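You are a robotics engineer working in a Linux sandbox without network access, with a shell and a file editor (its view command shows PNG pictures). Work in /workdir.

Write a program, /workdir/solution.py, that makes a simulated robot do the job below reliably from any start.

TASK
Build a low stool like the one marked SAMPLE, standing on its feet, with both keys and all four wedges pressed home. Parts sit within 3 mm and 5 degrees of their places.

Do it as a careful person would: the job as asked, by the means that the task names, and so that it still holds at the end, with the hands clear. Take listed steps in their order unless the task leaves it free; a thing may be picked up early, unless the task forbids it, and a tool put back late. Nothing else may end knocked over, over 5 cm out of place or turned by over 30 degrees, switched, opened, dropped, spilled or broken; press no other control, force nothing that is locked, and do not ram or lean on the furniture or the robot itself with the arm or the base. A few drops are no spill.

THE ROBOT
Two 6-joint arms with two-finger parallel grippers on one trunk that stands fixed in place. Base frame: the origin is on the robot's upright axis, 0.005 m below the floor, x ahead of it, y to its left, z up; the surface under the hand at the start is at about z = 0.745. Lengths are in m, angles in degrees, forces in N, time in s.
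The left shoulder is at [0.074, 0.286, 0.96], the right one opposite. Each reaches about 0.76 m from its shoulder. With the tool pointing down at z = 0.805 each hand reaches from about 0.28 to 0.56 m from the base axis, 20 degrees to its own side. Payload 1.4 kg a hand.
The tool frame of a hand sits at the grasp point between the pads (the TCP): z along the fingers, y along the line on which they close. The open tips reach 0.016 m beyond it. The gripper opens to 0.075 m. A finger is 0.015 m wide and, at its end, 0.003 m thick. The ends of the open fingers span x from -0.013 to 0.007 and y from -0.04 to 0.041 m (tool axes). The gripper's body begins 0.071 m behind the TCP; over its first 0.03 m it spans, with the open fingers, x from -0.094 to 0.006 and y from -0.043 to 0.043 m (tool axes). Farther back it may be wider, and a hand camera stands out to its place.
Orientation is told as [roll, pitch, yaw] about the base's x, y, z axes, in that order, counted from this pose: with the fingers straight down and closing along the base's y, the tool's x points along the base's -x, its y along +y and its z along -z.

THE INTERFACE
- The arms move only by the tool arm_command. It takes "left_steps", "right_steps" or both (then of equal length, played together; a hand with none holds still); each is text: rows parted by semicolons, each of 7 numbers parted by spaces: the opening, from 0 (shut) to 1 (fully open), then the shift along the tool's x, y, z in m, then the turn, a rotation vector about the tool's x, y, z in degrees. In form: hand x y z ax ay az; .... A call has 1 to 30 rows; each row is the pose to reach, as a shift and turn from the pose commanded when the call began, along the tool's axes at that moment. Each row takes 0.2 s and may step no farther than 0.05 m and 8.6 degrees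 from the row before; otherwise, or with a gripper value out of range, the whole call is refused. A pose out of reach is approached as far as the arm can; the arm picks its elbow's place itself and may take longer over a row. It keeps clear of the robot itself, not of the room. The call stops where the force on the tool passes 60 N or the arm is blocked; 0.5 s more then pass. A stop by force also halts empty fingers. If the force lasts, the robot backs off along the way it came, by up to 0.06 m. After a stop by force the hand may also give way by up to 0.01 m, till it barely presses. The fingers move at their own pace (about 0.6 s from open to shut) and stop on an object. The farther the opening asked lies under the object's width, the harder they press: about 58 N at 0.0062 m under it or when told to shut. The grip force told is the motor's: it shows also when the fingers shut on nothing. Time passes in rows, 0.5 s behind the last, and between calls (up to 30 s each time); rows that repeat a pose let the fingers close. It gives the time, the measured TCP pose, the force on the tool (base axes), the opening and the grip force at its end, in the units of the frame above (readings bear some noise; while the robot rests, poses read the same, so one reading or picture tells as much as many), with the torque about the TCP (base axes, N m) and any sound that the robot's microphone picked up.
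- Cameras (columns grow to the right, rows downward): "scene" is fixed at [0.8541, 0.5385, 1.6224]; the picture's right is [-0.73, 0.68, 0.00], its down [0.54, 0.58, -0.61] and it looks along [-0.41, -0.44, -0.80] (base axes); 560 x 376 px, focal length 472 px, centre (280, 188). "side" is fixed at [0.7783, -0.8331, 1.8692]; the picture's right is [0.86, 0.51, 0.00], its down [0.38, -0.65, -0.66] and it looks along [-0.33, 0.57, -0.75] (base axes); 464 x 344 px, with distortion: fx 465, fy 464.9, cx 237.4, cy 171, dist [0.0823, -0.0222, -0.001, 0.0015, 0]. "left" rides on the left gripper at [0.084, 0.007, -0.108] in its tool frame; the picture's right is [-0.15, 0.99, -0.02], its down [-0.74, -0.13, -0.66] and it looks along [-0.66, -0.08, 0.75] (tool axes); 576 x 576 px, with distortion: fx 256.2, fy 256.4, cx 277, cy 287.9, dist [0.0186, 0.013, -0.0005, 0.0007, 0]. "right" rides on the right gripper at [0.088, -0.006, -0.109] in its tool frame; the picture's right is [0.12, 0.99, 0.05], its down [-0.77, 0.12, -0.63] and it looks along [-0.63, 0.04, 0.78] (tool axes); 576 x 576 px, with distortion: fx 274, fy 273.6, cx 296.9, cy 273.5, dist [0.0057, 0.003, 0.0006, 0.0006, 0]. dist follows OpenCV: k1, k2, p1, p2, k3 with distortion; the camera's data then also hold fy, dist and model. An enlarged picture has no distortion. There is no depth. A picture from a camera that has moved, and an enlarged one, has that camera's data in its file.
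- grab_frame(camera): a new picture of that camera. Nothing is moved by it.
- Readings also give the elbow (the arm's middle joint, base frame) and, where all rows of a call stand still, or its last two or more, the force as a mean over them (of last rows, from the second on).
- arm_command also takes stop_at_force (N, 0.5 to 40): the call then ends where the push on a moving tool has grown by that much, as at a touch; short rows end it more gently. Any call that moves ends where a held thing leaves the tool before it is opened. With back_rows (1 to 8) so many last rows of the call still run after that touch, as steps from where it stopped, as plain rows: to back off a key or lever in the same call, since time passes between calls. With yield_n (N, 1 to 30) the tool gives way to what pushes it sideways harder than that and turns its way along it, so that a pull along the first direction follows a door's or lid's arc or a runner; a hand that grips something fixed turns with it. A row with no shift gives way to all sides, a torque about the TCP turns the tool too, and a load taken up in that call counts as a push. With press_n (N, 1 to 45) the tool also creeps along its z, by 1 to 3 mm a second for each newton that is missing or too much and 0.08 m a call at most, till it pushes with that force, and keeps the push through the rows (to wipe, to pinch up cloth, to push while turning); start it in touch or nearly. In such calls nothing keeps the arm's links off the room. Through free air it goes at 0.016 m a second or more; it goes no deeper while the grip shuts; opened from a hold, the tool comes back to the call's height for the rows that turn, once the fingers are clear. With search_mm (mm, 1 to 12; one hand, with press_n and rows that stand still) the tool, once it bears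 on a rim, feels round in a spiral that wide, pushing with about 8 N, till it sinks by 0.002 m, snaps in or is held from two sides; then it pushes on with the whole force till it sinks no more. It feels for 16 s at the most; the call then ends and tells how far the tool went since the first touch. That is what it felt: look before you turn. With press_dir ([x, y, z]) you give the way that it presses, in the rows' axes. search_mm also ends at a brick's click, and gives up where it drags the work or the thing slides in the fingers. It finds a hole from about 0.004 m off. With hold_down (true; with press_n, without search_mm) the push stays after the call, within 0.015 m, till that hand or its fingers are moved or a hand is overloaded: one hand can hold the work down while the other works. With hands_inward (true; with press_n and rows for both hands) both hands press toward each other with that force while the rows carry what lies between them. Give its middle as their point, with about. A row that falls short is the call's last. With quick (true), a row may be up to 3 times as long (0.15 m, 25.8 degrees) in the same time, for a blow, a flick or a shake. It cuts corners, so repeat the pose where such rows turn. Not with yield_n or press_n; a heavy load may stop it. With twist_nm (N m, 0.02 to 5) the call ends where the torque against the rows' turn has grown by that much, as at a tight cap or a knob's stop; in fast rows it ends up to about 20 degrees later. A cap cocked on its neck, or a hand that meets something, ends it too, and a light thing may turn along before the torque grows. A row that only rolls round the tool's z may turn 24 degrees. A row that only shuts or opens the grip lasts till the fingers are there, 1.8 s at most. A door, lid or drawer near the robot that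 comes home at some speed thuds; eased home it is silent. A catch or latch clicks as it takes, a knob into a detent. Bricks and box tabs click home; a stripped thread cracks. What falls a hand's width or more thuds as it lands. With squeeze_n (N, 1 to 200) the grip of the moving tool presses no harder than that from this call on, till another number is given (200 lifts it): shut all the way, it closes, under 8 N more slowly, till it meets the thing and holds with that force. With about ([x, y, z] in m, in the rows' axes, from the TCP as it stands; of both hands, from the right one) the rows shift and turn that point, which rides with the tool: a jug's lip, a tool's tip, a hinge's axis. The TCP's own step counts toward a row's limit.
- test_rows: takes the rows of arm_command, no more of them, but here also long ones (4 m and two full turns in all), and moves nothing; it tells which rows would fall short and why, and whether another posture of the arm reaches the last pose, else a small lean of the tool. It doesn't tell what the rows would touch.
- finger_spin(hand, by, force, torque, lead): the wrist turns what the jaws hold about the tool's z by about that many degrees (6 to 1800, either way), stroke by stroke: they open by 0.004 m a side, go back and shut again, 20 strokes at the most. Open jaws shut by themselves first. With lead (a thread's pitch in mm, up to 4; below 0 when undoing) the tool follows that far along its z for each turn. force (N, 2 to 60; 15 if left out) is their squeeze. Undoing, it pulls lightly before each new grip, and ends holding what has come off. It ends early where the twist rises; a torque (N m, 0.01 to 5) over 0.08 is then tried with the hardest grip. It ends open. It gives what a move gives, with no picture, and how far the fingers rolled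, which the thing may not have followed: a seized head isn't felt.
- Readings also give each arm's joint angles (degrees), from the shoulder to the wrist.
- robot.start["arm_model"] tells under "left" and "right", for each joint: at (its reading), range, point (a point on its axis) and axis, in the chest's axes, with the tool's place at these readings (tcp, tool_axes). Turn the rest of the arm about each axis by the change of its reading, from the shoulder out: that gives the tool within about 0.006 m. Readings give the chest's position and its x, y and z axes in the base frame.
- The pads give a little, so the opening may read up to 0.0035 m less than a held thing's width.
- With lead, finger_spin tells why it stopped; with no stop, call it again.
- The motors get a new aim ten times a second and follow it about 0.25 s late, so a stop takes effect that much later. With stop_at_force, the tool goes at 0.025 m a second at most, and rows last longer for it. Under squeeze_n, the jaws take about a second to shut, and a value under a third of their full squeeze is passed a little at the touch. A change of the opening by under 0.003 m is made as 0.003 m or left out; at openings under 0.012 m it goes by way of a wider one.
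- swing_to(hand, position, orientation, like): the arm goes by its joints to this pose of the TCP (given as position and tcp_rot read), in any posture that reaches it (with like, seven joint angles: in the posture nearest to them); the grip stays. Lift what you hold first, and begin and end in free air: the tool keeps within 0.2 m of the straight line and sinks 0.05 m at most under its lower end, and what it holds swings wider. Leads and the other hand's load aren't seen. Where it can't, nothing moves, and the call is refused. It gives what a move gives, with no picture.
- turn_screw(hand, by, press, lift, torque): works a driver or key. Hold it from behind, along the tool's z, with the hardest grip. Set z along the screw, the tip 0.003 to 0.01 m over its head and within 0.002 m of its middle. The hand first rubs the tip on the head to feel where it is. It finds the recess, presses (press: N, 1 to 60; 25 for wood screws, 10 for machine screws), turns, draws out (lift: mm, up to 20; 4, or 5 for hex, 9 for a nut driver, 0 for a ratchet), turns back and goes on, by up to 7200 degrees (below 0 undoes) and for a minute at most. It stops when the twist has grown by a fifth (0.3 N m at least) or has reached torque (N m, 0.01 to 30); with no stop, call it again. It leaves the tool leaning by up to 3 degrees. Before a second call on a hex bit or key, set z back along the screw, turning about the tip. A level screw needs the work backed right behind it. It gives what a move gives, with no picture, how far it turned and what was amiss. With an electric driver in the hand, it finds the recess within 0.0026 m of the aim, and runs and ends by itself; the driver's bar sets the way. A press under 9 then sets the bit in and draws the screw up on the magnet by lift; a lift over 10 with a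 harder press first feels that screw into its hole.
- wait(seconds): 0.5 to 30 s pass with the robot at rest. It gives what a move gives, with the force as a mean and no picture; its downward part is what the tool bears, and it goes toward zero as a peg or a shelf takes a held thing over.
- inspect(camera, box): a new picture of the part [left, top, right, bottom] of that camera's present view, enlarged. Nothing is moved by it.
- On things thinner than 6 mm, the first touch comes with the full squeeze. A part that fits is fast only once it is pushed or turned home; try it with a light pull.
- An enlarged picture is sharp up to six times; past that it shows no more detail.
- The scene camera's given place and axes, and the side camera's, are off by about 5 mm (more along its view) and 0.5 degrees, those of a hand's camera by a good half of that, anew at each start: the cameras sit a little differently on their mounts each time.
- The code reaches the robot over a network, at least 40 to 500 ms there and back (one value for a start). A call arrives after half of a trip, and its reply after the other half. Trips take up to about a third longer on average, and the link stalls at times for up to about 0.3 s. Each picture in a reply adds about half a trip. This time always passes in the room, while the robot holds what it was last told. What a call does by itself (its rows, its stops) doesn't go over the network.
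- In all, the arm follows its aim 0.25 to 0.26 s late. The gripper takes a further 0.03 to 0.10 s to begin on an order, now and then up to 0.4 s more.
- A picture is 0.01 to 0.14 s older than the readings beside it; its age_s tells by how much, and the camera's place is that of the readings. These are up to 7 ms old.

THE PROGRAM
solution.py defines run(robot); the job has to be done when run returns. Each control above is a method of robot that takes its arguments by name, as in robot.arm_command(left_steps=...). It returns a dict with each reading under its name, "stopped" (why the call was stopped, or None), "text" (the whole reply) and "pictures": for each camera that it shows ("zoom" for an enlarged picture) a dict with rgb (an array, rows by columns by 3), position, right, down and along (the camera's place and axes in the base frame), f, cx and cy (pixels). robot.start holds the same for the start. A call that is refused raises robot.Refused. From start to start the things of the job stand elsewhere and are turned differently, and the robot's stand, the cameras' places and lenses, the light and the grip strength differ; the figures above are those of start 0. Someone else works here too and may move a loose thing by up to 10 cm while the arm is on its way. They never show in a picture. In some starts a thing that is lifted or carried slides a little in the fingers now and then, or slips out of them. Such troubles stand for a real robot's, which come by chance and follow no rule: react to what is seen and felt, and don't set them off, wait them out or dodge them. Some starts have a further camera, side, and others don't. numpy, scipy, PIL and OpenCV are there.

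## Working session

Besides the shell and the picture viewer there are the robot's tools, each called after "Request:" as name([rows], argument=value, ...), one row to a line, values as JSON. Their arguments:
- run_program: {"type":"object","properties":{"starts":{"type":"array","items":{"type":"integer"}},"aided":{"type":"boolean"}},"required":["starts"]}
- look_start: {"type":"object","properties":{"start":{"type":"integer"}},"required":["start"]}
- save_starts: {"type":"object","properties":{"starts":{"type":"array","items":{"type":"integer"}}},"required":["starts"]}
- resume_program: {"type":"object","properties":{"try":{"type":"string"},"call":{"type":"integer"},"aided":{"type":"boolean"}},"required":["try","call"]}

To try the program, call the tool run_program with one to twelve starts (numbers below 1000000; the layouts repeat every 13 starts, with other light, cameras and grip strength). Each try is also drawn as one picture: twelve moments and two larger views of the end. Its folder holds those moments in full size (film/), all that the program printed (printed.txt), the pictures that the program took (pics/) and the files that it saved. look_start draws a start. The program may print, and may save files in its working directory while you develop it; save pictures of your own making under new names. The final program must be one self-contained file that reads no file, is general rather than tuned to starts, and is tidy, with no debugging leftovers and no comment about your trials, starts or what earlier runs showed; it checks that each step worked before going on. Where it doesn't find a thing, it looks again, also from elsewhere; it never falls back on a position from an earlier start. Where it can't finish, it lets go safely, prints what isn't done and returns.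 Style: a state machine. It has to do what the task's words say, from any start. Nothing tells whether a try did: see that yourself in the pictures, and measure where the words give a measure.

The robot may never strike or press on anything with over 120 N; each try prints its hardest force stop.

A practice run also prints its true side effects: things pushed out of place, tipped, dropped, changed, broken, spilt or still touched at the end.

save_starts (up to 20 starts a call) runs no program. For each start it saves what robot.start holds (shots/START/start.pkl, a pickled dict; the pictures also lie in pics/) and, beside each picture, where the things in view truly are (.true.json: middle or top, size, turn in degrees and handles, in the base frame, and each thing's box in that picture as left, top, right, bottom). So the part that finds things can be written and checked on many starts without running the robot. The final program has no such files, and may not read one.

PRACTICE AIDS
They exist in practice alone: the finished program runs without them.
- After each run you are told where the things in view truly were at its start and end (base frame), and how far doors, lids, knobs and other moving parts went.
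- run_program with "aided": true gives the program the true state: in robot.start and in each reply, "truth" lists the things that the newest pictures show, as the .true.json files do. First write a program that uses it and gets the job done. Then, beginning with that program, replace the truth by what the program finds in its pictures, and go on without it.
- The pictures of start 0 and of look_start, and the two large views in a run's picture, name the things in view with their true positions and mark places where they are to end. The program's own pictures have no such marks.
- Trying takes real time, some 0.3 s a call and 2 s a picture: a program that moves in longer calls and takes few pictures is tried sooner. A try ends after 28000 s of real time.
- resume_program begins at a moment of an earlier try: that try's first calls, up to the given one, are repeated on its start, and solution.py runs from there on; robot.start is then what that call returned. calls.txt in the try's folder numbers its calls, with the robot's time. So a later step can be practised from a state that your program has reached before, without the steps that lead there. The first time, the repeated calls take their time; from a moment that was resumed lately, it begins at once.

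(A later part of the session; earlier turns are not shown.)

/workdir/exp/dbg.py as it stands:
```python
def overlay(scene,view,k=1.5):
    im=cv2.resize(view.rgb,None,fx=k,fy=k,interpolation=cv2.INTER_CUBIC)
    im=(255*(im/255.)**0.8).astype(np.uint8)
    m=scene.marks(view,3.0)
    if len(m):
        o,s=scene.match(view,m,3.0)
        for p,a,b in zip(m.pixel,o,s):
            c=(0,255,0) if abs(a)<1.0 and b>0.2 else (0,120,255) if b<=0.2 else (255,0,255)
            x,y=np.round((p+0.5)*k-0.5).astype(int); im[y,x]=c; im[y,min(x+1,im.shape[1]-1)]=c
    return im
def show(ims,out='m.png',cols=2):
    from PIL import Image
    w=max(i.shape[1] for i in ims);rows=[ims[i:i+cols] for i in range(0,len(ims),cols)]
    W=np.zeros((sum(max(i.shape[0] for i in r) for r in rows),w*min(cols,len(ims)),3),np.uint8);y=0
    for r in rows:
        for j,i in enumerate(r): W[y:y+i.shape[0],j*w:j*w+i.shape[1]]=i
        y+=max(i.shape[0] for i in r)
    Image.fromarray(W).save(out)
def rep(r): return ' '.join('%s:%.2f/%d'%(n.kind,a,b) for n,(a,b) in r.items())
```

```bash
cd /workdir; cat src/g_find.py; cat exp/inject.py; cat cases.txt
```

```text
# ----------------------------------------------------------------------------
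# Finding things
# ----------------------------------------------------------------------------

# Where the racks hold their parts, in millimetres from the rack's middle on the bench.
RACKED = {"end rack": [("end", (x, 0, 22)) for x in (-40, 40)],
          "key rack": [("key", (x, 27.5, 4)) for x in (-25, 35)]
          + [("wedge", (x, -27.5, 8)) for x in (-72, -24, 24, 72)]}
KEY_RACK_PLACE = (15.5, -164, 0)
LOOSE = ("board", "board", "stretcher", "foot", "foot")
WORK_AREA = np.array([(0.15, -0.8), (1.15, 0.9)])
# How far first poses may be off, in millimetres and degrees.
ON_BENCH = (8, 8, 0.01), (0.01, 0.01, 4)
FLAT = (3, 3, 0.01), (0.01, 0.01, 4)
ASKEW = 3, 6

Outline = collections.namedtuple("Outline", "T inner ring")


def scattered(points, count):
    """Some of the points, as far apart as they come."""
    chosen, gaps = [0], np.full(len(points), np.inf)
    while len(chosen) < min(count, len(points)):
        gaps = np.minimum(gaps, np.linalg.norm(points - points[chosen[-1]], axis=1))
        chosen.append(int(gaps.argmax()))
    return points[chosen]


def inner_points(shape, count):
    points = np.random.default_rng(0).uniform(shape.low, shape.high, (6000, 3))
    return scattered(points[shape.gap(points) < -min(0.003, shape.radius / 40)], count)


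def make_outline(shape, scale, rest):
    """How a shape rests over the origin, with points within it and pairs of points of which one is seen beside it."""
    T, (width, length, height) = lying_pose(shape, scale, rest), np.ptp(shape.corners @ rest.T, axis=0) * scale
    x, y = width / 2 + 0.008, length / 2 + 0.008
    sides = itertools.pairwise([(x, y), (-x, y), (-x, -y), (x, -y), (x, y)])
    ring = scattered(np.vstack([np.linspace(a, b, 40) for a, b in sides]), 32)
    return Outline(T, apply(T, inner_points(shape, 60) * scale),
                   np.array([np.column_stack([ring, np.full(len(ring), z)]) for z in (0, height)]))


class Finder:
    """Finds things by their outline in wood colour, then tests each find by its edges."""

    def __init__(self, rig):
        self.rig, self.scene = rig, rig.scene
        self.sample = self._add("sample", rig.bench)
        self.end_rack, self.key_rack = (self._add(kind, rig.bench) for kind in RACKED)
        self.parts = [self._add(kind, rig.bench) for kind in LOOSE]
        for rack in (self.end_rack, self.key_rack):
            self.parts += [self._add(kind, rack, place) for kind, place in RACKED[rack.kind]]

    def _add(self, kind, parent, place=(0, 0, 0)):
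        T = pose(np.array(place) * self.scene.scale / 1000)
        return self.scene.add(Node(kind, parent, T, None, "rack" if kind in RACKED else "wood"), (1.5, 1.5, 0.5), 1)

    def show(self, root, present):
        for node in self.scene.family(root):
            node.shape = SHAPES[node.kind] if present else None

    def missing(self):
        """The things whose place isn't known; what sits in one of them is sought together with it."""
        unknown = [node for node in (self.sample, self.end_rack, self.key_rack, *self.parts) if node.shape is None]
        return [node for node in unknown if node.parent not in unknown]

    def guesses(self, node, view, timber, fallen):
        """First poses for a thing that stands on the bench, or may have fallen over there, as (score, pose)."""
        scale = self.scene.scale
        if node is self.key_rack:
            beside = pose(np.array(KEY_RACK_PLACE) * scale / 1000)
            return [(1.0, self.end_rack.T @ flip @ beside) for flip in (np.eye(4), HALF_TURN) if self.end_rack.shape]
        shape = SHAPES["racked ends" if node is self.end_rack else node.kind]
        rests = [np.eye(3)]
        if fallen:
            rests += [rot(Z, yaw) @ rest for rest in RESTS[node.kind][1:] for yaw in (0, 180)]
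        return [guess for rest in rests for guess in self.sweep(view, timber, make_outline(shape, scale, rest))]

    def trial(self, views, node, T, spread):
        """How well a thing fits some views from a first pose on, and the scene's poses with it."""
        scene = self.scene
        before, cov, parent = scene.snapshot(), scene.cov.copy(), node.parent
        scene.reset(node, self.rig.bench, T, *spread, WORLD)
        self.show(node, True)
        report = scene.fit(views)
        shares, weights = np.array([report.get(member, (0, 0)) for member in scene.family(node)]).T
        after = scene.snapshot()
        self.show(node, False)
        scene.restore(before)
        scene.cov, node.parent = cov, parent
        return shares @ np.sqrt(weights) / (np.sqrt(weights).sum() + 1), after

    def find(self, view, lost=()):
        """Look in a view for the missing things on the bench and pose those found. Lost parts may lie on any face."""
        loose = [part for part in self.parts
                 if part.kind in LOOSE or (part.kind == "end" and part.parent is self.rig.bench)]
        for group in ([self.sample], [self.end_rack], [self.key_rack], loose):
            while self.find_one({node.kind: node for node in group if node in self.missing()}.values(), view, lost):
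                pass

    def find_one(self, nodes, view, lost):
        if not nodes:
            return False
        timber = self.timber(view)
        guesses = [(*guess, node) for node in nodes for guess in self.guesses(node, view, timber, node in lost)]
        best = (0.6 if lost else 0.5, None, None)
        for _, T, node in sorted(guesses, key=lambda guess: -guess[0])[:12 if lost else 6]:
            best = max(best, (*self.trial([view], node, T, ON_BENCH), node), key=lambda option: option[0])
            if DEBUG and lost: print('   ',node.kind,round(_,2),T[:2,3]*1000,round(yaw_of(T)),'rest',rest_of(node.kind,T) if node.kind in RESTS else 0,'best',round(best[0],2))
            if best[0] > 0.7 and not lost:
                break
        _, poses, node = best
        if node:
            self.scene.restore(poses)
            self.scene.reset(node, self.rig.bench, node.T, (80, 80, 0.01), (0.01, 0.01, 20), WORLD)
            self.show(node, True)
            self.scene.measure(view, node)
            self.scene.loosen(node, (1.5, 1.5, 0), (0, 0, 1), WORLD)
        return node is not None

    def stray_wood(self, view, kind):
        """Places on the bench where a view shows wood that no known thing accounts for, as (area, point)."""
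        mask = np.uint8(self.timber(view, kind in PINS) > 0.3)
        mask = cv2.morphologyEx(mask, cv2.MORPH_OPEN, np.ones((3, 3), np.uint8))
        _, _, stats, centres = cv2.connectedComponentsWithStats(mask)
        camera = view.camera.world()
        rays = view.rays(centres[1:]) @ camera[:3, :3].T
        depths = (self.rig.floor() + 0.015 - camera[2, 3]) / np.minimum(rays[:, 2], -0.01)
        points = camera[:3, 3] + depths[:, None] * rays
        areas = stats[1:, cv2.CC_STAT_AREA] * (depths / view.focal[0]) ** 2
        return [(area, point) for area, point in zip(areas, points)
                if area > 0.25 * SHAPES[kind].radius * min(SHAPES[kind].radius, 0.03)
                and np.all((WORK_AREA[0] < point[:2]) & (point[:2] < WORK_AREA[1]))]

    def tumble(self, kind, views, point):
        """Poses near a point, turned in any way, at which a part lies in the stray wood of all views; best first."""
        shape, scale, floor, random = SHAPES[kind], self.scene.scale, self.rig.floor(), np.random.default_rng(0)
        cloud, radius = (inner_points(shape, 48) - shape.middle) * scale, shape.radius * scale
        timbers = [self.timber(view, kind in PINS) for view in views]

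        def shade(points):
            return np.mean([lookup(timber, view.project(apply(inv(view.camera.world()), points)))
                            for view, timber in zip(views, timbers)], axis=0)

        def rate(places, turns):
            points = cloud @ turns.transpose(0, 2, 1) + places[:, None]
            return shade(points).mean(1) - 20 * np.maximum(floor - points[..., 2].min(1), 0)

        places = random.uniform(-0.06, 0.06, (40000, 3)) + (*point[:2], max(point[2] - 0.04, floor + 0.06))
        places = random.choice(places[np.argsort(-shade(places[:, None])[:, 0])[:200]], 20000)
        turns = Rotation.from_quat(random.normal(size=(len(places), 4))).as_matrix()
        best = np.argsort(-rate(places, turns))[:60]
        places, turns = places[best], turns[best]
        for stride in np.geomspace(0.3, 0.015, 40):
            steps = stride * random.normal(size=(len(places), 20, 6)) * (np.arange(20) > 0)[:, None]
            places = (places[:, None] + 0.5 * radius * steps[..., :3]).reshape(-1, 3)
            twists = steps[..., 3:].reshape(-1, 3) * (0.5 + np.ptp(cloud, axis=0) / radius)
            turns = np.repeat(turns, 20, axis=0) @ turned(twists)
            scores = rate(places, turns).reshape(-1, 20)
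            best = scores.argmax(1) + 20 * np.arange(len(scores))
            places, turns = places[best], turns[best]
        found = []
        for index in np.argsort(-scores.max(1)):
            T = pose(places[index] - floor * Z, turns[index]) @ pose(-shape.middle * scale)
            for twin in (plainest(kind, scale, twin) for twin in (T, T @ half_turn(kind, scale, Y))):
                if scores[index].max() > 0.15 and not any(is_near(twin, U, radius / 4, 25) for U in found):
                    found.append(twin)
                    if DEBUG>1: print('    tumble %.2f'%scores[index].max(),places[index]*1000,twin[2,:3]*100)
        return found

    def find_fallen(self, part, outlines, views, point):
        """Look for a part near a point, however it lies: by its outline in some views and its edges in the newest."""
        scale, kind = self.scene.scale, part.kind
        starts = [(plainest(kind, scale, inv(self.rig.bench.T) @ part.world()), ASKEW)]
        for T in self.tumble(kind, outlines, point)[:6]:
            lie = lying_pose(SHAPES[kind], scale, RESTS[kind][rest_of(kind, T)])
            upright = T @ inv(lie)
            if tilt_of(upright) < 25 and upright[2, 3] < 0.006:
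                starts.append((flat_pose(*upright[:2, 3], 0, yaw_of(upright)) @ lie, FLAT))
            starts.append((T, ASKEW))
        self.adopt(part, views, starts)

    def confirm(self, part, views):
        """Tell by close views on which face a part lies, if on any; from afar that is easily mistaken."""
        self.show(part, False)
        guesses = [guess for view in views[-2:] for guess in self.guesses(part, view, self.timber(view), True)]
        guesses.sort(key=lambda guess: (rest_of(part.kind, guess[1]), -guess[0]))
        self.adopt(part, views, [(T, ON_BENCH) for _, T in guesses] + [(part.T, ON_BENCH)])

    def adopt(self, part, views, starts):
        """Pose a missing part by the best of some first poses with their spreads, if that suits some views."""
        best = (0.55, None, None)
        for T, spread in starts:
            share, poses = self.trial(views, part, T, spread)
            if DEBUG: print('    trial',spread is FLAT,'%.2f'%share,T[:3,3]*1000,poses[0][self.scene.nodes.index(part)][2,:3]*100)
            best = max(best, (share + 0.03 * (spread is FLAT), poses, spread), key=lambda option: option[0])
            if best[0] > 0.85:
                break
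        _, poses, spread = best
        if poses:
            self.scene.restore(poses)
            self.scene.reset(part, self.rig.bench, part.T, *spread, WORLD)
            self.show(part, True)

    def near_edge(self, views):
        """The bench's near edge, to which the racks stand square, as a pose on it whose y axis points inward."""
        frame = self.key_rack.world() @ pose(SHAPES["key rack"].low * self.scene.scale * Y)
        along, inward = np.meshgrid(np.arange(-0.8, 0.1, 0.01), np.arange(0, -0.13, -0.002))
        points = apply(frame, np.dstack([along, inward, 0 * along]))
        steps = []
        for view in views:
            pixels = view.project(apply(inv(view.camera.world()), points))
            free = view.inside(pixels, 8) & (self.scene.cast(view, pixels.reshape(-1, 2))[1] < 0).reshape(along.shape)
            colour = cv2.blur(lookup(view.colour, pixels), (1, 5))[:, free.all(0)] if free.all(0).any() else None
            if colour is not None:
                steps.append(np.linalg.norm(colour[6:] - colour[:-6], axis=2) / (colour[3:-3, :, 0] + 30))
        if not steps:
            return frame
        profile = np.minimum(np.hstack(steps), 0.3).mean(1)
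        if DEBUG>1: print((profile*100).round().astype(int))
        first = np.flatnonzero(profile > 0.85 * profile.max())[0]
        return frame @ pose(inward[first + 3, 0] * Y) if profile.max() > 1.5 * np.median(profile) else frame

    def timber(self, view, dark=False):
        """A picture that is 1 on pale wood, or on dark, -1 off it and 0 where a known thing is in the way."""
        known = np.zeros(view.rgb.shape[:2], np.uint8)
        back = inv(view.camera.world())
        for node in self.scene.nodes:
            for piece in node.shape.pieces if node.shape and not (dark and node.stuff == "rack") else ():
                points = apply(back @ node.world(), piece * self.scene.size_of(node))
                if points[:, 2].min() > 0.02:
                    cv2.fillConvexPoly(known, cv2.convexHull(view.project(points).round().astype(np.int32)), 1)
        rim = 2 * math.ceil(view.focal[0] / 500) + 1
        known = cv2.dilate(known, np.ones((rim, rim), np.uint8)) | (view.border == 0)
        rgb = cv2.GaussianBlur(view.rgb.astype(np.float32), (0, 0), 1.0) + 6
        woodiness = 2.2 * np.log(rgb[..., 0] / rgb[..., 1]) if dark else cv2.GaussianBlur(view.wood, (0, 0), 1.0)
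        bench = view.project(apply(back, self._grid(0.01)))
        column, row = bench[view.inside(bench)].astype(int).T
        levels = woodiness[row, column][known[row, column] == 0]
        level = np.percentile(levels, 20 if dark else 35) if len(levels) else np.inf
        return np.float32(np.clip((woodiness - level - 0.42) / (0.12 if dark else 0.2), -1, 1) * (1 - known))

    def _grid(self, step):
        x, y = np.meshgrid(*(np.arange(low, high, step) for low, high in WORK_AREA.T))
        return np.column_stack([x.ravel(), y.ravel(), np.full(x.size, self.rig.floor())])

    def sweep(self, view, timber, outline):
        """The likeliest poses on the bench for an outline, as (score, pose)."""
        back = inv(view.camera.world()).astype(np.float32)

        def shade(spots, points):
            local = apply(back, spots).astype(np.float32)[:, None] + (points @ back[:3, :3].T).astype(np.float32)
            return lookup(timber, view.project(local))

        def rate(spots, yaw):
            R = rot(Z, yaw)
            inner = shade(spots, outline.inner @ R.T)
            ring = np.minimum(*(shade(spots, level @ R.T) for level in outline.ring))
            return sum(hits.sum(1) / (np.abs(hits).sum(1) + 0.25 * hits.shape[1]) for hits in (inner, -ring)) / 1.6

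        step = np.clip(np.ptp(outline.inner[:, :2], axis=0).min() / 3, 0.004, 0.012)
        spots = self._grid(step)
        core = outline.inner[np.argsort(np.linalg.norm(outline.inner[:, :2], axis=1))[:30:4]]
        spots = spots[shade(spots, core).max(1) > 0.5]
        if not len(spots):
            return []
        yaws = np.arange(0, 180, np.clip(np.degrees(1.3 * step / np.abs(outline.inner[:, :2]).max()), 4, 12))
        scores = np.array([rate(spots, yaw) for yaw in yaws])
        found = []
        while len(found) < 3 and scores.max() > 0.3:
            turn_index, spot = np.unravel_index(scores.argmax(), scores.shape)
            found.append((scores.max(), flat_pose(*spots[spot] - self.rig.floor() * Z, yaws[turn_index]) @ outline.T))
            near = np.linalg.norm(spots - spots[spot], axis=1) < 3.5 * step
            scores[np.ix_(np.abs(wrap(yaws - yaws[turn_index], 180)) < 20, near)] = -1
        return found


import fcntl,inspect as _ins
def _pop():
    with open('/workdir/cases.txt','r+') as f:
        fcntl.flock(f,fcntl.LOCK_EX); L=f.read().split('\n'); f.seek(0); f.truncate(); f.write('\n'.join(L[1:])); return L[0]
CASES=[]; JOB=[]; STOP_EARLY=False
_play=Rig.play
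def play(self,plans,hold=0,**o):
    job=JOB[0] if JOB else None
    if job and CASES and job.carrier() in plans and len(plans)==1:
        arm=job.carrier(); slot,where,frac=CASES[0]; names=[f.function for f in _ins.stack(0)]
        ns=job.next_slot()
        ok=job.slots.index(ns)==slot and ns.kind==arm.load.kind and {'lift':'fetch' in names and 'glide' in names,'travel':'carry' in names and 'travel' in names,'lineup':'line_up' in names,'stop':'bring' in names and 'line_up' not in names}[where]
        if ok:
            CASES.pop(0); rows=plans[arm]; _play(self,{arm:rows[:max(1,int(len(rows)*frac))]},0)
            print('!! INJECT',slot,arm.load.kind,where,frac,'height %.0f'%(1000*(heights(self.scene.solid(arm.load,arm.load.world()[None]))[0]-self.floor())),'[%d]'%self.robot.n)
            if where!='stop':
                arm.grip=(arm.gripped+0.004)/FULL_OPENING; _play(self,{arm:[(arm.aim,arm.lean)]},4)
                arm.grip=0; _play(self,{arm:[(arm.aim,arm.lean)]},4)
            arm.aim=arm.q
            raise Setback('injected')
    return _play(self,plans,hold,**o)
Rig.play=play
_next=Job.next_step
def next_step(self):
    if not JOB:
        JOB.append(self); line=_pop(); print('!! CASE',line)
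        for c in line.split(';'):
            a,b,f=c.split(); CASES.append((int(a),b,float(f)))
        JOB.append(CASES[-1][0])
    st=_next(self)
    if STOP_EARLY and not CASES and st.__name__=='fetch_part' and self.slots.index(self.next_slot())>max(JOB[1],4*(JOB[1]>1)):
        print('!! recovered [%d]'%self.rig.robot.n); return None
    return st
Job.next_step=next_step
```

```bash
cd /workdir; for n in 200 203 204; do echo "=== $n"; grep '!!\|^Setback' runs/095_start$n/log.txt | cut -c1-170 | head -48; done
```

```text
=== 200
!! CASE 4 travel .7;6 travel .3;7 travel .85
!! INJECT 4 end travel 0.7 height 128 [197]
Setback in set_end: injected
!! [199] injected ['set_end', 'carry', 'go'] ['end', 'end']
!! lost end [208]
!! found end moved 87 turned 99 up [-96.6 -25.9   0.8] low -0 [228]
Setback in fetch_part: stopped in row 5 (right hand): the held thing left the tool; the commanded pose is now the measured one
!! [263] stopped in row 5 (right hand): the held thing left the tool; the commanded pose is now the ['fetch_part', 'fetch', 'glide'] ['end', 'end']
!! lost end [272]
!! found end moved 1 turned 0 up [100.   0.   0.] low -0 [284]
Setback in fetch_part: the end isn't where it should be
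!! [295] the end isn't where it should be ['fetch_part', 'fetch', 'take'] ['end']
!! lost end [302]
!! found end moved 83 turned 0 up [-100.   -0.    0.] low -0 [313]
Setback in start_pin: the stretcher isn't where it should be
!! [456] the stretcher isn't where it should be ['start_pin', 'line_up', 'watch'] ['key']
Setback in start_pin: the key isn't where it should be
!! [478] the key isn't where it should be ['start_pin', 'carry', 'examine'] ['key']
Setback in start_pin: the key isn't where it should be
!! [500] the key isn't where it should be ['start_pin', 'carry', 'examine'] ['key']
Setback in park: stopped in row 15 (right hand): the arm was blocked (hand on something outside); the commanded pose is now the measured one
!! [516] stopped in row 15 (right hand): the arm was blocked (hand on something outside); the comma ['park', 'shed', 'go'] ['key']
Setback in park: stopped in row 4 (right hand): the force on the tool passed its limit at 66 N (the readings are from after the stop); the commanded pose is now the measu
!! [535] stopped in row 4 (right hand): the force on the tool passed its limit at 66 N (the reading ['park', 'shed', 'go'] ['key']
Setback in park: stopped in row 5 (right hand): the arm was blocked (hand on something outside); the commanded pose is now the measured one
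!! [546] stopped in row 5 (right hand): the arm was blocked (hand on something outside); the comman ['park', 'shed', 'go'] ['key']
!! lost key [551]
Setback in recover: a pose is beyond the right arm's reach
!! [551] a pose is beyond the right arm's reach ['recover', 'free_hand', 'withdraw'] []
Setback in search: the key can't be found
!! [615] the key can't be found ['search'] []
Setback in search: the key can't be found
!! [671] the key can't be found ['search'] []
Setback in search: the key can't be found
!! [731] the key can't be found ['search'] []
Setback in search: the key can't be found
!! [790] the key can't be found ['search'] []
Setback in search: the key can't be found
!! [853] the key can't be found ['search'] []
Setback in search: the key can't be found
!! [916] the key can't be found ['search'] []
Setback in search: the key can't be found
!! [984] the key can't be found ['search'] []
Setback in search: the key can't be found
!! [1040] the key can't be found ['search'] []
Setback in search: the key can't be found
!! [1103] the key can't be found ['search'] []
Setback in search: the key can't be found
=== 203
!! CASE 2 travel .65;5 travel .65;12 travel .65
!! INJECT 2 end travel 0.65 height 81 [101]
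Setback in set_end: injected
!! [103] injected ['set_end', 'carry', 'go'] ['end']
!! lost end [108]
!! found end moved 101 turned 84 up [-97.2  13.2  19.5] low 0 [134]
!! lost end [157]
!! found end moved 150 turned 61 up [-97.7  -0.1  21.2] low -0 [198]
!! lost end [219]
!! found end moved 33 turned 16 up [-100.   -0.    0.] low -0 [228]
=== 204
!! CASE 2 travel .8;7 travel .3;10 travel .3
Setback in clear_site: the stretcher isn't where it should be
!! [34] the stretcher isn't where it should be ['clear_site', 'move', 'fetch'] []
!! lost stretcher [39]
!! found stretcher moved 99 turned 1 up [ -0.  -0. 100.] low -0 [50]
!! INJECT 2 end travel 0.8 height 81 [122]
Setback in set_end: injected
!! [124] injected ['set_end', 'carry', 'go'] ['end']
!! lost end [129]
!! found end moved 44 turned 90 up [-100.   -0.    0.] low -0 [141]
Setback in drag_part: no end can be brought to its place
!! [245] no end can be brought to its place ['drag_part'] []
```

```bash
cd /workdir; cat exp/debug.py | head -120; cat looks.py cp.py off.py
```

```text
import pickle,time,copy
np.set_printoptions(precision=1,suppress=True,linewidth=190)
KIND={'stool foot':'foot','stool end':'end','stool stretcher':'stretcher','seat board':'board','tusk key':'key','tenon wedge':'wedge'}
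import builtins
_log=[]
def print(*a,**k):
    if not _log: _log.append(open('log.txt','w',buffering=1))
    builtins.print(*a,**k,file=_log[0])
    if LOUD or (a and isinstance(a[0],str) and a[0].startswith(SAY)): builtins.print(*a,**k)
LOUD=False; SAY=('!!','Not done','Done')
class Spy:
    def __init__(s,robot): s._r=robot; s.start=robot.start; s.Refused=robot.Refused; s.truth=robot.start.get('truth'); s.n=0; s.t=0
    def __getattr__(s,k):
        if k.startswith('__'): raise AttributeError(k)
        def f(**kw):
            r=getattr(s._r,k)(**kw); s.n+=1
            if r.get('truth'): s.truth=r['truth']
            if 'left_position' in r:
                with open('readings.txt','a') as f: f.write('%d %s rows %s '%(s.n,k,[(h[0],kw[h+'_steps'].count(';')+1) for h in HANDS if h+'_steps' in kw])+' '.join('%s p%s F%s w%.1f g%.0f'%(h[0],np.array(r[h+'_position'])*1000,np.array(r.get(h+'_mean force',r[h+'_ft_force'])),r[h+'_width']*1000,r[h+'_grasp_force']) for h in HANDS if h+'_steps' in kw)+'\n')
            if 'heard' in r['text'] and 'heard' not in r: print('KEYS',list(r))
            for l in r['text'].split('\n'):
                if not l.startswith(('time','left_','right_','chest','left joints','right joints','truth')) and 'left_position' in r and l.strip(): print('   >> [%d]'%s.n,l[:200])
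            return r
        return f
class Debug:
    n=0; t0=time.time()
    def __gt__(s,o): return False
    def looked(s,hands,views,report,subjects):
        sc=hands.scene; robot=hands.rig.robot; out=[]
        for n in subjects:
            t='%s %.2f/%d'%(n.kind,*report.get(n,(0,0)))
            if robot.truth and n.shape:
                c=apply(n.world(),n.shape.middle*sc.scale); ts=[x for x in robot.truth if KIND.get(x['name'])==n.kind]
                if ts:
                    x=min(ts,key=lambda x:np.linalg.norm(x['centre']-c)); t+=' e%s z%s t%s'%((c-x['centre'])*1000,np.round(1000*(x['foot_top_z'][0]-s.z0),1),x.get('tilt'))
            out.append(t)
        print('  look %d [%d] %s'%(s.n,robot.n,''.join(v.camera.kind[:2].replace('le','L').replace('ri','R').replace('sc','c').replace('si','s') for v in views)),' | '.join(out),s.inno,'  low:',rep({n:v for n,v in report.items() if v[0]<0.55 and v[1]>5 and n not in subjects}))
        show([np.pad(o,((0,576-o.shape[0]),(0,576-o.shape[1]),(0,0))) for o in (overlay(sc,v,1)[:576,:576] for v in views)],'look%03d.jpg'%s.n,min(3,len(views))); s.n+=1
    def moved(s,rig,node,a,b,after,how):
        sa,w=a[node]; sb=b.get(node,(0,0))[0]
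        if sb>sa+0.04+1.5/w:
            D=inv(after[0][rig.scene.nodes.index(node)])@node.T
            print('   MOVED',node.kind,'in',node.parent.kind,'%.2f->%.2f/%d'%(sa,sb,w),D[:3,3]*1000,np.degrees(rotvec(D)),how)
    def plan(s,part,p):
        print(' PLAN',part.kind,p.arm.hand,'at',apply(p.grasp,PAD)*1000,'close','xyz'[np.abs(p.grasp[:3,1]).argmax()],'tilt',round(math.degrees(math.asin(np.clip(-p.grasp[2,0],-1,1)))),'to',p.way[-1][:3,3]*1000,round(yaw_of(p.way[-1])))
    def setback(s,job,e):
        import traceback
        print('!! [%d]'%job.rig.robot.n,str(e)[:90],[f.name for f in traceback.extract_tb(e.__traceback__)][1:4],[a.load.kind for a in job.rig.arms.values() if a.load])
    def final(s,job):
        for sl in job.slots: print('   final',sl.kind,job.offset(sl.part,job.home(sl))*1000,np.degrees(rotvec(inv(job.home(sl))@sl.part.world())),sl.pushes,sl.driven)
    def state(s,job,state):
        robot=job.rig.robot
        print('STATE',state.__name__,'call',robot.n,'real %.0f cpu %.0f'%(time.time()-s.t0,time.process_time()),'scale %.3f floor %.1f'%(job.scene.scale,job.rig.floor()*1000))
        if state.__name__ in ('next_step','recover','search'): dump(job,state.__name__,'state_%03d.pkl'%robot.n)
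def dump(job,name,path):
    class P(pickle.Pickler):
        def persistent_id(s,o):
            if isinstance(o,Spy): return ('robot',)
            for k,v in SHAPES.items():
                if o is v: return ('shape',k)
            if isinstance(o,type) and globals().get(o.__name__) is o and o.__module__==Job.__module__: return ('class',o.__name__)
        def reducer_override(s,o):
            if type(o).__module__==Job.__module__ and not isinstance(o,type):
                if isinstance(o,tuple): return type(o),tuple(o)
                return object.__new__,(type(o),),o.__dict__
            return NotImplemented
    r=job.rig.robot
    start={k:v for k,v in r.start.items()}
    with open(path,'wb') as f: P(f).dump((job,name,r.n,Debug.n if 0 else DEBUG.n,DEBUG.z0,start))
def load(path,robot):
    class U(pickle.Unpickler):
        def persistent_load(s,p): return robot if p[0]=='robot' else SHAPES[p[1]] if p[0]=='shape' else globals()[p[1]]
    job,name,robot.n,DEBUG.n,DEBUG.z0,robot.start=U(open(path,'rb')).load()
    for n in job.scene.nodes:
        if 'slot' in n.__dict__: n.unknowns=n.__dict__.pop('slot')
    for sl in job.slots:
        sl.__dict__.setdefault('limit',0.0)
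    for p in job.parts:
        if p.parent is job.rig.bench and tilt_of(p.T)>45: p.T=plainest(p.kind,job.scene.scale,p.T)
    return job,getattr(job,name)
DEBUG=Debug()
_fit=Rig.fit
def fit(self,views,*a,**k):
    sc=self.scene; v0=sc.values.copy(); P=sc.cov.copy(); cams={n:self.cameras[n].world() for n in HANDS}
    r=_fit(self,views,*a,**k); DEBUG.inno=''
    for n,arm in self.arms.items():
        if any(v.camera is arm.camera for v in views):
            H=np.zeros((6,len(P))); H[:,arm.tool.unknowns]=arm.tool.basis
            d=H@(sc.values-v0); DEBUG.inno+=' %s:chi%.0f/%.1fmm'%(n[0],d@np.linalg.solve(H@P@H.T,d),1000*np.linalg.norm(d[:3]))
    return r
Rig.fit=fit
RESUME=None
_run=run
def run(robot):
    robot=Spy(robot); DEBUG.z0=robot.truth[0]['foot_top_z'][0] if robot.truth else 0.74
    if robot.truth and not RESUME: DEBUG.z0=[t for t in robot.truth if t['name']=='seat board'][0]['foot_top_z'][0]; print('true floor',DEBUG.z0,'scale',[t for t in robot.truth if t['name']=='seat board'][0]['size'][0]/.28)
    try:
        if RESUME:
            now=dict(robot.start)
            def miss(p):
                job,_=load(p,robot); return sum(np.abs(a.q-np.delete(np.array(now[h+'_joint angles']),2)).sum() for h,a in job.rig.arms.items())
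            job,state=load(min(RESUME.split(),key=miss),robot); job.run(state)
        else: _run(robot)
    except Exception as e:
        import traceback; print(traceback.format_exc())
        print('!! CRASH [%d]'%robot.n,repr(e),[f.name for f in traceback.extract_tb(e.__traceback__)][2:])
import sys
from PIL import Image
# usage: looks.py run look[:view] ...   -> tiles, 3 per row
d=sys.argv[1]; ims=[]
for k in sys.argv[2:]:
    n,_,v=k.partition(':'); im=Image.open('runs/%s/look%03d.jpg'%(d,int(n)))
    for j in (map(int,v) if v else range(im.width//576)):
        ims.append(im.crop((576*(j%3),576*(j//3),576*(j%3+1),576*(j//3+1))))
M=Image.new('RGB',(576*min(3,len(ims)),576*((len(ims)+2)//3)))
for j,i in enumerate(ims): M.paste(i,(576*(j%3),576*(j//3)))
M.save('m.png')
"""cp.py RUN call call ... -> m.png (raw pictures by call number)"""
import cv2,numpy as np,glob,sys
run=sys.argv[1]
calls=[int(l.split()[0]) for l in open('runs/%s/calls.txt'%run) if 'grab_frame' in l or 'inspect' in l]
files=sorted((f for f in glob.glob('runs/%s/pics/*.png'%run) if '/000_' not in f),key=lambda f:int(f.split('/')[-1].split('_')[0]))
ims=[]
for c in sys.argv[2:]:
    f=files[calls.index(int(c))]; im=cv2.imread(f); im=cv2.resize(im,(480,int(480*im.shape[0]/im.shape[1]))); im=np.pad(im,((0,max(0,480-im.shape[0])),(0,0),(0,0)))[:480].copy()
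    cv2.putText(im,c+' '+f.split('/')[-1],(5,20),0,0.6,(0,255,255),2); ims.append(im)
while len(ims)%3: ims.append(0*ims[0])
cv2.imwrite('m.png',np.vstack([np.hstack(ims[i:i+3]) for i in range(0,len(ims),3)]))
"""offline helper: load the debug build and a state pickle"""
import os
os.environ['OMP_NUM_THREADS']=os.environ['OPENBLAS_NUM_THREADS']='1'
import sys,runpy,types
def env(path=None):
    src=''.join(open(f).read() for f in sorted(__import__('glob').glob('/workdir/src/?_*.py'))+['/workdir/exp/dbg.py','/workdir/exp/debug.py'])
    g={'__name__':'<run_path>'}; exec(compile(src,'solution.py','exec'),g); g['print']=print
    if path:
        class R: start={}; Refused=Exception
        spy=g['Spy'](R()); g['job'],g['state']=g['load'](path,spy)
    return g
```

```bash
cd /workdir; for d in runs/057_* runs/071_* runs/084_* runs/092_*; do n=$(grep -c Setback $d/printed.txt); [ $n -gt 0 ] && { echo "== $d"; grep Setback $d/printed.txt | cut -c1-110 | sed 's/Setback in //; s/stopped in row/row/; s/; the commanded.*//; s/the held thing left the tool/SLIP/' | uniq -c | head -9; }; done 2>/dev/null | head -150
```

```text
== runs/057_start39
      1 fetch_part: row 6 (left hand): SLIP
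      1 fetch_part: the board isn't where it should be
      1 lay_board: row 7 (right hand): SLIP
== runs/057_start40
      1 set_end: the end doesn't go into its foot
== runs/057_start43
      1 fetch_part: row 6 (left hand): SLIP
== runs/057_start44
      1 start_pin: the stretcher isn't where it should be
== runs/057_start48
      1 fetch_part: row 6 (left hand): SLIP
== runs/071_start62
      1 clear_site: the foot isn't where it should be
     13 tip_part: the foot isn't where it should be
== runs/071_start63
      1 clear_site: the stretcher isn't where it should be
== runs/071_start64
      1 fetch_part: the stretcher isn't where it should be
== runs/071_start65
      1 fetch_part: the board isn't where it should be
== runs/071_start67
      1 clear_site: the foot isn't where it should be
      2 tip_part: the foot isn't where it should be
== runs/071_start68
      1 clear_site: row 6 (left hand): SLIP
== runs/071_start69
      1 clear_site: row 6 (right hand): SLIP
== runs/071_start70
      1 start_pin: a pose is beyond the right arm's reach
== runs/071_start72
      1 fetch_part: the stretcher isn't where it should be
== runs/084_start80
      1 clear_site: the stretcher isn't where it should be
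== runs/084_start81
      1 fetch_part: the board isn't where it should be
      1 start_pin: row 7 (right hand): SLIP
     16 shift_part: no wedge can be brought to its place
== runs/084_start82
      1 clear_site: row 6 (left hand): SLIP
== runs/084_start84
      1 clear_site: row 5 (right hand): SLIP
== runs/084_start85
      1 clear_site: the foot isn't where it should be
== runs/084_start87
      1 clear_site: the foot isn't where it should be
== runs/092_start100
      1 clear_site: row 5 (left hand): SLIP
== runs/092_start90
      3 clear_site: row 6 (left hand): SLIP
      1 tip_part: the foot isn't where it should be
      1 tip_part: row 20 (right hand): SLIP
      1 clear_site: the site can't be cleared
     13 choose_site: there is no place to build the stool
== runs/092_start92
      1 fetch_part: the wedge isn't where it should be
== runs/092_start93
      1 clear_site: row 6 (left hand): SLIP
== runs/092_start94
      1 start_pin: the stretcher isn't where it should be
== runs/092_start97
      1 fetch_part: the stretcher isn't where it should be
      1 set_end: row 14 (right hand): SLIP
      1 tip_part: the end isn't where it should be
     14 level_stretcher: a pose is beyond the left arm's reach
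      1 letting go: the end isn't where it should be
== runs/092_start98
      1 clear_site: the foot isn't where it should be
      1 fetch_part: row 6 (right hand): SLIP
      1 set_end: the end isn't where it should be
      2 set_end: no free way for the right arm
      1 fetch_part: row 6 (left hand): SLIP
      1 fetch_part: row 5 (left hand): SLIP
```

```bash
cd /workdir; grep '^STATE\|PLAN\|!!\|^Not done' runs/095_start203/log.txt | grep -v next_step | cut -c1-130 | sed 's/real.*//' | sed -n 8,60p; ls runs/095_start203 | grep -v '^look' | tr '\n' ' '
```

```text
 PLAN foot left at [ 0.   0.  11.8] close x tilt 32 to [440.   59.  735.5] -90
STATE clear_site call 70 
 PLAN foot left at [ 0.   0.  11.8] close x tilt 32 to [ 440.  -119.1  735.6] -90
STATE fetch_part call 87 
 PLAN end right at [ 0.   0.  84.4] close x tilt 32 to [440.4  57.9 758. ] -90
STATE set_end call 100 
!! INJECT 2 end travel 0.65 height 81 [101]
!! [103] injected ['set_end', 'carry', 'go'] ['end']
STATE recover call 103 
!! lost end [108]
STATE search call 111 
!! found end moved 101 turned 84 up [-97.2  13.2  19.5] low 0 [134]
STATE reclaim_feet call 136 
STATE clear_site call 136 
 PLAN foot right at [ 0.  37.5  9.8] close x tilt 0 to [543.4 -89.8 735.3] -174
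!! lost end [157]
STATE search call 157 
!! found end moved 150 turned 61 up [-97.7  -0.1  21.2] low -0 [198]
STATE clear_site call 200 
 PLAN foot right at [0.  0.  9.8] close x tilt 0 to [ 440.  -119.   735.3] -90
!! lost end [219]
STATE search call 219 
!! found end moved 33 turned 16 up [-100.   -0.    0.] low -0 [228]
STATE reclaim_feet call 230 
STATE clear_site call 230 
 PLAN foot left at [  0.  -18.7  10.5] close x tilt 8 to [397.2 460.  735.2] -6
STATE clear_site call 248 
 PLAN foot left at [0.  0.  9.8] close x tilt 0 to [397.2 460.  735.1] -6
STATE clear_site call 266 
 PLAN foot left at [0.  0.  9.8] close x tilt 0 to [397.2 460.  735.1] -6
STATE clear_site call 283 
 PLAN foot left at [0.  0.  9.8] close x tilt 0 to [397.2 460.  735. ] -6
STATE clear_site call 300 
 PLAN foot left at [0.  0.  9.8] close x tilt 0 to [397.2 460.  735.1] -6
STATE clear_site call 317 
 PLAN foot left at [0.  0.  9.8] close x tilt 0 to [397.2 460.  735.1] -6
STATE clear_site call 334 
 PLAN foot left at [0.  0.  9.8] close x tilt 0 to [397.2 460.  735.1] -6
STATE clear_site call 352 
 PLAN foot left at [0.  0.  9.8] close x tilt 0 to [397.2 460.  735.1] -6
STATE clear_site call 369 
 PLAN foot left at [0.  0.  9.8] close x tilt 0 to [397.2 460.  735.1] -6
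STATE clear_site call 386 
 PLAN foot left at [0.  0.  9.8] close x tilt 0 to [397.2 460.  735.1] -6
STATE clear_site call 403 
 PLAN foot left at [0.  0.  9.8] close x tilt 0 to [397.2 460.  735.1] -6
STATE clear_site call 422 
 PLAN foot left at [0.  0.  9.8] close x tilt 0 to [397.2 460.  735.1] -6
STATE clear_site call 439 
 PLAN foot left at [0.  0.  9.8] close x tilt 0 to [397.2 460.  735.1] -6
STATE clear_site call 457 
 PLAN foot left at [0.  0.  9.8] close x tilt 0 to [397.2 460.  735. ] -6
STATE clear_site call 475 
calls.txt film film.png log.txt pics printed.txt readings.txt solution.py state_028.pkl state_049.pkl state_068.pkl state_085.pkl state_098.pkl state_1011.pkl state_1028.pkl state_103.pkl state_1046.pkl state_1063.pkl state_1080.pkl state_109.pkl state_1097.pkl state_111.pkl state_1114.pkl state_1131.pkl state_1148.pkl state_1165.pkl state_1182.pkl state_1199.pkl state_1216.pkl state_1233.pkl state_1251.pkl state_134.pkl state_155.pkl state_157.pkl state_198.pkl state_217.pkl state_219.pkl state_228.pkl state_246.pkl state_264.pkl state_281.pkl state_298.pkl state_315.pkl state_332.pkl state_350.pkl state_367.pkl state_384.pkl state_401.pkl state_420.pkl state_437.pkl state_455.pkl state_473.pkl state_490.pkl state_508.pkl state_525.pkl state_542.pkl state_559.pkl state_576.pkl state_594.pkl state_611.pkl state_628.pkl state_645.pkl state_662.pkl state_679.pkl state_696.pkl state_714.pkl state_731.pkl state_748.pkl state_765.pkl state_782.pkl state_800.pkl state_818.pkl state_835.pkl state_853.pkl state_870.pkl state_888.pkl state_905.pkl state_923.pkl state_941.pkl state_958.pkl state_975.pkl state_994.pkl 
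```

```bash
cd /workdir; grep '^STATE\|PLAN\|!!\|^Not done' runs/095_start204/log.txt | grep -v next_step | cut -c1-130 | sed 's/real.*//' | sed -n 14,64p
```

```text
STATE clear_site call 70 
 PLAN foot left at [-0.   0.  11.1] close x tilt 16 to [440.   44.3 735.4] -90
STATE clear_site call 88 
 PLAN foot left at [ -0.  -18.8  11.9] close x tilt 40 to [ 440.  -134.3  735.3] -90
STATE fetch_part call 110 
 PLAN end right at [ 0.   0.  84.6] close x tilt 32 to [440.4  45.3 757.9] -90
STATE set_end call 121 
!! INJECT 2 end travel 0.8 height 81 [122]
!! [124] injected ['set_end', 'carry', 'go'] ['end']
STATE recover call 124 
!! lost end [129]
STATE search call 132 
!! found end moved 44 turned 90 up [-100.   -0.    0.] low -0 [141]
STATE fetch_part call 143 
 PLAN end right at [ -0.  -23.5  84.5] close x tilt 32 to [441.1  46.  758.6] -90
STATE set_end call 153 
STATE bring_near call 174 
STATE hold_first_end call 174 
 PLAN end left at [ 0.   0.  84.6] close x tilt 16 to [440.  106.3 758.6] -90
STATE fetch_part call 187 
 PLAN stretcher right at [65.8 -0.  18.8] close y tilt 32 to [440.   17.  788.6] -90
STATE fit_stretcher call 197 
STATE level_stretcher call 226 
STATE fetch_part call 241 
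STATE shift_part call 241 
STATE shift_part call 245 
STATE drag_part call 245 
!! [245] no end can be brought to its place ['drag_part'] []
STATE recover call 245 
STATE reclaim_feet call 252 
STATE clear_site call 252 
 PLAN foot right at [  0.  -37.6  11.5] close x tilt 24 to [ 533.4 -171.9  735.8] -84
STATE clear_site call 271 
 PLAN foot right at [ 0.   0.  11.1] close x tilt 16 to [ 533.4 -171.9  735.8] -84
STATE clear_site call 290 
 PLAN foot right at [ 0.   0.  11.1] close x tilt 16 to [ 533.4 -171.9  735.8] -84
STATE clear_site call 308 
 PLAN foot right at [ 0.   0.  11.1] close x tilt 16 to [ 533.4 -171.9  735.9] -84
STATE clear_site call 327 
 PLAN foot right at [ 0.   0.  11.1] close x tilt 16 to [ 533.4 -171.9  735.9] -84
STATE clear_site call 344 
 PLAN foot right at [ 0.   0.  11.1] close x tilt 16 to [ 533.4 -171.9  735.9] -84
STATE clear_site call 362 
 PLAN foot right at [ 0.   0.  11.1] close x tilt 16 to [ 533.4 -171.9  736. ] -84
STATE clear_site call 379 
 PLAN foot right at [ 0.   0.  11.1] close x tilt 16 to [ 533.4 -171.9  736. ] -84
STATE clear_site call 397 
 PLAN foot right at [ 0.   0.  11.1] close x tilt 16 to [ 533.4 -171.9  736. ] -84
STATE clear_site call 415 
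 PLAN foot right at [ 0.   0.  11.1] close x tilt 16 to [ 533.4 -171.9  736.1] -84
STATE clear_site call 433 
```

```bash
cd /workdir; grep 'look.*\[\(13[0-9]\|22[0-9]\)\]' runs/095_start203/log.txt | cut -c1-100; grep 'look.*\[\(14[0-3]\|24[0-9]\)\]' runs/095_start204/log.txt | cut -c1-100; cat src/c_parts.py; cat t87.py | head -60
```

```text
  look 39 [134] LRcs   l:chi1/1.1mm r:chi1/0.6mm   low: foot:0.39/90
  look 40 [134] LRcs end 0.97/301 e[-0.   0.2  0.5] z-3.0 t79  l:chi0/0.1mm r:chi0/0.1mm   low: 
  look 41 [136] cs     low: 
  look 42 [139] R foot 0.93/47 e[-0.4  0.1 -0.4] z0.0 t0  r:chi1/1.1mm   low: 
  look 65 [224] csLR   l:chi0/0.3mm r:chi0/0.2mm   low: foot:0.11/82
  look 66 [228] LRcs   l:chi0/0.1mm r:chi0/0.0mm   low: foot:0.05/328
  look 41 [141] LRcs   l:chi0/0.1mm r:chi0/0.1mm   low: foot:0.30/436 foot:0.28/436
  look 42 [143] cs     low: foot:0.52/38 foot:0.44/32
  look 69 [241] cs     low: foot:0.38/23
  look 70 [245] L end 0.89/50 e[-0.8 -0.5  1.2] z7.0 t10  l:chi3/1.1mm   low: foot:0.18/25


# ----------------------------------------------------------------------------
# The stool's parts, the racks and the robot, in millimetres at scale 1.
# In the stool's frame x runs along the stretcher, y across and z up from the bench.
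# ----------------------------------------------------------------------------


def make_part_shapes():
    def prong(side):
        levels = ((10, 0.4, 15, 114), (10, 2.4, 15, 127.2), (8, 2.83, 13, 130))
        return loft(*[(-x, x, 34 + side * inner, 34 + side * outer, z) for x, inner, outer, z in levels])

    toe = np.vstack([box(-21, 21, 35.4, 66, 0, 24), box(-21, 21, 82, 82, 0, 12)[:4], [(21, 82, 0), (21, 82, 12)]])
    nose = np.vstack([box(119, 137, -12, 12, 7, 37), [(141, y, z) for y in (-9.2, 9.2) for z in (9.8, 34.2)]])
    stub = loft((-8, 8, -33, 33, -18), (-10, 10, -35, 35, -15), (-10, 10, -35, 35, 0))
    pieces = {
        "foot": mirrored([np.unique(toe, axis=0)], Y) + mirrored([box(10.4, 21, -35.4, 35.4, 0, 24)], X)
        + [box(-10.4, 10.4, -35.4, 35.4, 0, 5)],
        "end": mirrored([box(-10, 10, 12.4, 63, 0, 110), box(-10, 10, 19, 49, 110, 114), prong(1), prong(-1)], Y)
        + [box(-10, 10, -12.4, 12.4, 0, 38.6), box(-10, 10, -12.4, 12.4, 69.4, 110), stub],
        "stretcher": [box(-85, 85, -12, 12, 0, 44)]
        + mirrored([box(85, 103, -12, 12, 7, 37), nose] + mirrored([box(103, 119, 5.4, 12, 7, 37)], Y), X),
        "board": [box(-84.6, 84.6, -28, 28, 0, 18)]
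        + mirrored([box(105.4, 140, -28, 28, 0, 18)] + mirrored([box(84.6, 105.4, 15.4, 28, 0, 18)], Y), X),
        "key": [loft((-4.75, 4.75, -5, 5, 0), (-8.75, 8.75, -5, 5, 64))],
        "wedge": [loft((-9.5, 9.5, -0.65, 0.65, 0), (-9.5, 9.5, -3.63, 3.63, 36))],
        "end rack": [box(-65, 65, -52, 52, 0, 22)],
        "key rack": [box(-95, 95, -47.5, 47.5, 0, 22)],
        "racked ends": mirrored([box(30, 50, -63, 63, 0, 140)], X),
    }
    trestle = [np.vstack(mirrored([toe], Y)) + (95, 0, 0), box(85, 105, -63, 63, 24, 134),
               box(105, 141, -12, 12, 63, 93), loft((105, 114.5, -5, 5, 57), (105, 122.5, -5, 5, 121))]
    wedged = [box(85, 105, 19, 49, 152, 154), box(85.5, 104.5, 31, 37, 154, 172)]
    seat = [box(-140, 140, 6, 62, 134, 152)] + mirrored(wedged, X)
    pieces["sample"] = mirrored(trestle, X) + mirrored(seat, Y) + [box(-85, 85, -12, 12, 56, 100)]
    return {kind: Shape(solid) for kind, solid in pieces.items()}


SHAPES = make_part_shapes()
PINS = ("key", "wedge")  # the parts of dark wood
# The ways in which a part may rest: upright first, then each a quarter turn farther from it.
RESTS = {"foot": [np.eye(3), rot(Y, 90), rot(Y, 180)], "end": [np.eye(3), rot(Y, 90), rot(X, 90) @ rot(Y, 90)],
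         "board": [np.eye(3), rot(X, 90)], "stretcher": [np.eye(3), rot(X, 90)],
         "key": [np.eye(3), rot(X, 90), rot(Y, 86.4)], "wedge": [np.eye(3), rot(X, 85.3)]}


def rest_of(kind, T):
    """Which of its rests a part at a pose is nearest to."""
    return int(np.argmax([R[2] @ T[2, :3] for R in RESTS[kind]]))


def resting(kind, T):
    """The turn of the rest that a part at a pose is nearest to, either way round."""
    return max((R @ rot(Z, yaw) for R in RESTS[kind] for yaw in (0, 180)), key=lambda R: R[2] @ T[2, :3])


def settled(kind, scale, T):
    """The pose on the plane z = 0 into which a part drops about its lowest corner."""
    corners, rest = SHAPES[kind].corners * scale, resting(kind, T)
    R, pivot = rot(Z, yaw_of(T[:3, :3] @ rest.T)) @ rest, corners[(corners @ T[2, :3]).argmin()]
    return pose((*(apply(T, pivot) - R @ pivot)[:2], -(corners @ R[2]).min()), R)


def lying_pose(shape, scale, rest):
    """The pose of a shape that rests in some way on the plane z = 0, its middle over the origin."""
    corners = shape.corners @ rest.T * scale
    low, high = corners.min(0), corners.max(0)
    return pose(-np.r_[(low + high)[:2] / 2, low[2]], rest)


def half_turn(kind, scale, axis):
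    """Half a turn of a part about its middle."""
    middle = SHAPES[kind].middle * scale
    return pose(middle, rot(axis, 180)) @ pose(-middle)


def plainest(kind, scale, T):
    """Of the poses in which a part looks the same, the one nearest to a listed rest."""
    twins = [T] + [T @ half_turn(kind, scale, axis) for axis in ((X, Y, Z) if kind in ("board", "stretcher") else (Z,))]
    return max(twins, key=lambda twin: max(R[2] @ twin[2, :3] for R in RESTS[kind]))


def drum(x, radius, z0, z1):
    ring = np.radians(np.arange(22.5, 360, 45))
    return np.array([(x + radius * math.cos(a), radius * math.sin(a), z) for a in ring for z in (z0, z1)])


def finger_shape(side):
    """One finger in tool axes, with its pad at y = 0."""
    levels = [(-4, 0, 2.2, 16), (-25, 0, 6.5, -9), (-44, 0.7, 14, -27), (-64, 1.3, 19.5, -40),
              (-95, 2, 25, -52), (-95, 2, 25, -70)]
    rings = [(back, 7, side * inner, side * outer, z) for back, inner, outer, z in levels]
    return Shape([loft(a, b) for a, b in zip(rings, rings[1:])], 0.005, creases=False)


def palm_shape(mount):
    """The gripper's body with its camera on a stalk, in tool axes."""
    lens = apply(pose(mount[:3, 3] * 1000, mount[:3, :3]), box(-11, 11, -11, 11, -21, 4))
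    _, y, z = lens.mean(0)
    stalk = box(-16, lens[:, 0].mean() - 8, min(y, 0) - 5, max(y, 0) + 5, z - 7, z + 3)
    return Shape([box(-95, 7, -43, 43, -88, -61), box(-94, -70, -18, 18, -107, -88), drum(-44, 32, -198, -88),
                  lens, stalk], 0.01, creases=False)


def link_shapes():
    """Upper arm, forearm and wrist, each in the frame of the joint that drives it."""
    return [Shape(pieces, 0.02, creases=False) for pieces in (
        [box(-40, 40, -45, 45, -40, 300)],
        [box(-92, 36, -42, 42, -38, 70), box(-92, -28, -36, 36, 70, 278)],
        [box(-34, 34, -36, 36, -32, 45), box(-98, -30, -32, 32, 20, 110)])]


def trunk_shape():
    return Shape([box(-110, 160, -450, 450, 815, 900), box(-80, 80, -80, 80, 0, 815), box(-90, 20, -50, 50, 900, 1500)]
                 + mirrored([box(10, 110, 250, 350, 900, 1000)], Y), 0.03, creases=False)
"""start 90's foot"""
import off,sys,time,glob,numpy as np
for path in sorted(glob.glob('runs/059_start51/state_*.pkl')):
    g=off.env(path)
    if g['job'].planner: break
globals().update({k:v for k,v in g.items() if not k.startswith('__')})
pl=job.planner; sc=job.scene; rig=job.rig
feet=[p for p in job.parts if p.kind=='foot']; st=[p for p in job.parts if p.kind=='stretcher'][0]
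for p in job.parts: print(p.kind,p.world()[:2,3]*1000,round(yaw_of(p.world())),end='; ')
for s in job.slots: s.part=None
feet[0].T=flat_pose(0.715,-0.17,0,139); feet[1].T=flat_pose(0.455,0.048,0,-90); st.T=flat_pose(0.557,-0.408,0,-169)
part=feet[0]
for k in range(3):
    print('taking',[pl.taking_costs(a,'foot',part.world(),rig.things([part])).min() for a in rig.free_arms()],[pl.taking_costs(a,'foot',part.world(),[]).min() for a in rig.free_arms()])
    t=time.time(); print('tug',pl.tug(part,job.layout()) is not None); p=pl.drag(part); print('drag',p and (p.arm.hand,p.way[-1][:2,3]*1000),time.time()-t)
    if not p: break
    part.T=inv(rig.bench.T)@p.way[-1]
```

```bash
cd /workdir; python3 looks.py 095_start203 40:23 66:23; cp m.png m2.png; python3 looks.py 095_start204 41:0123 69:01
```

```text
(no output)
```

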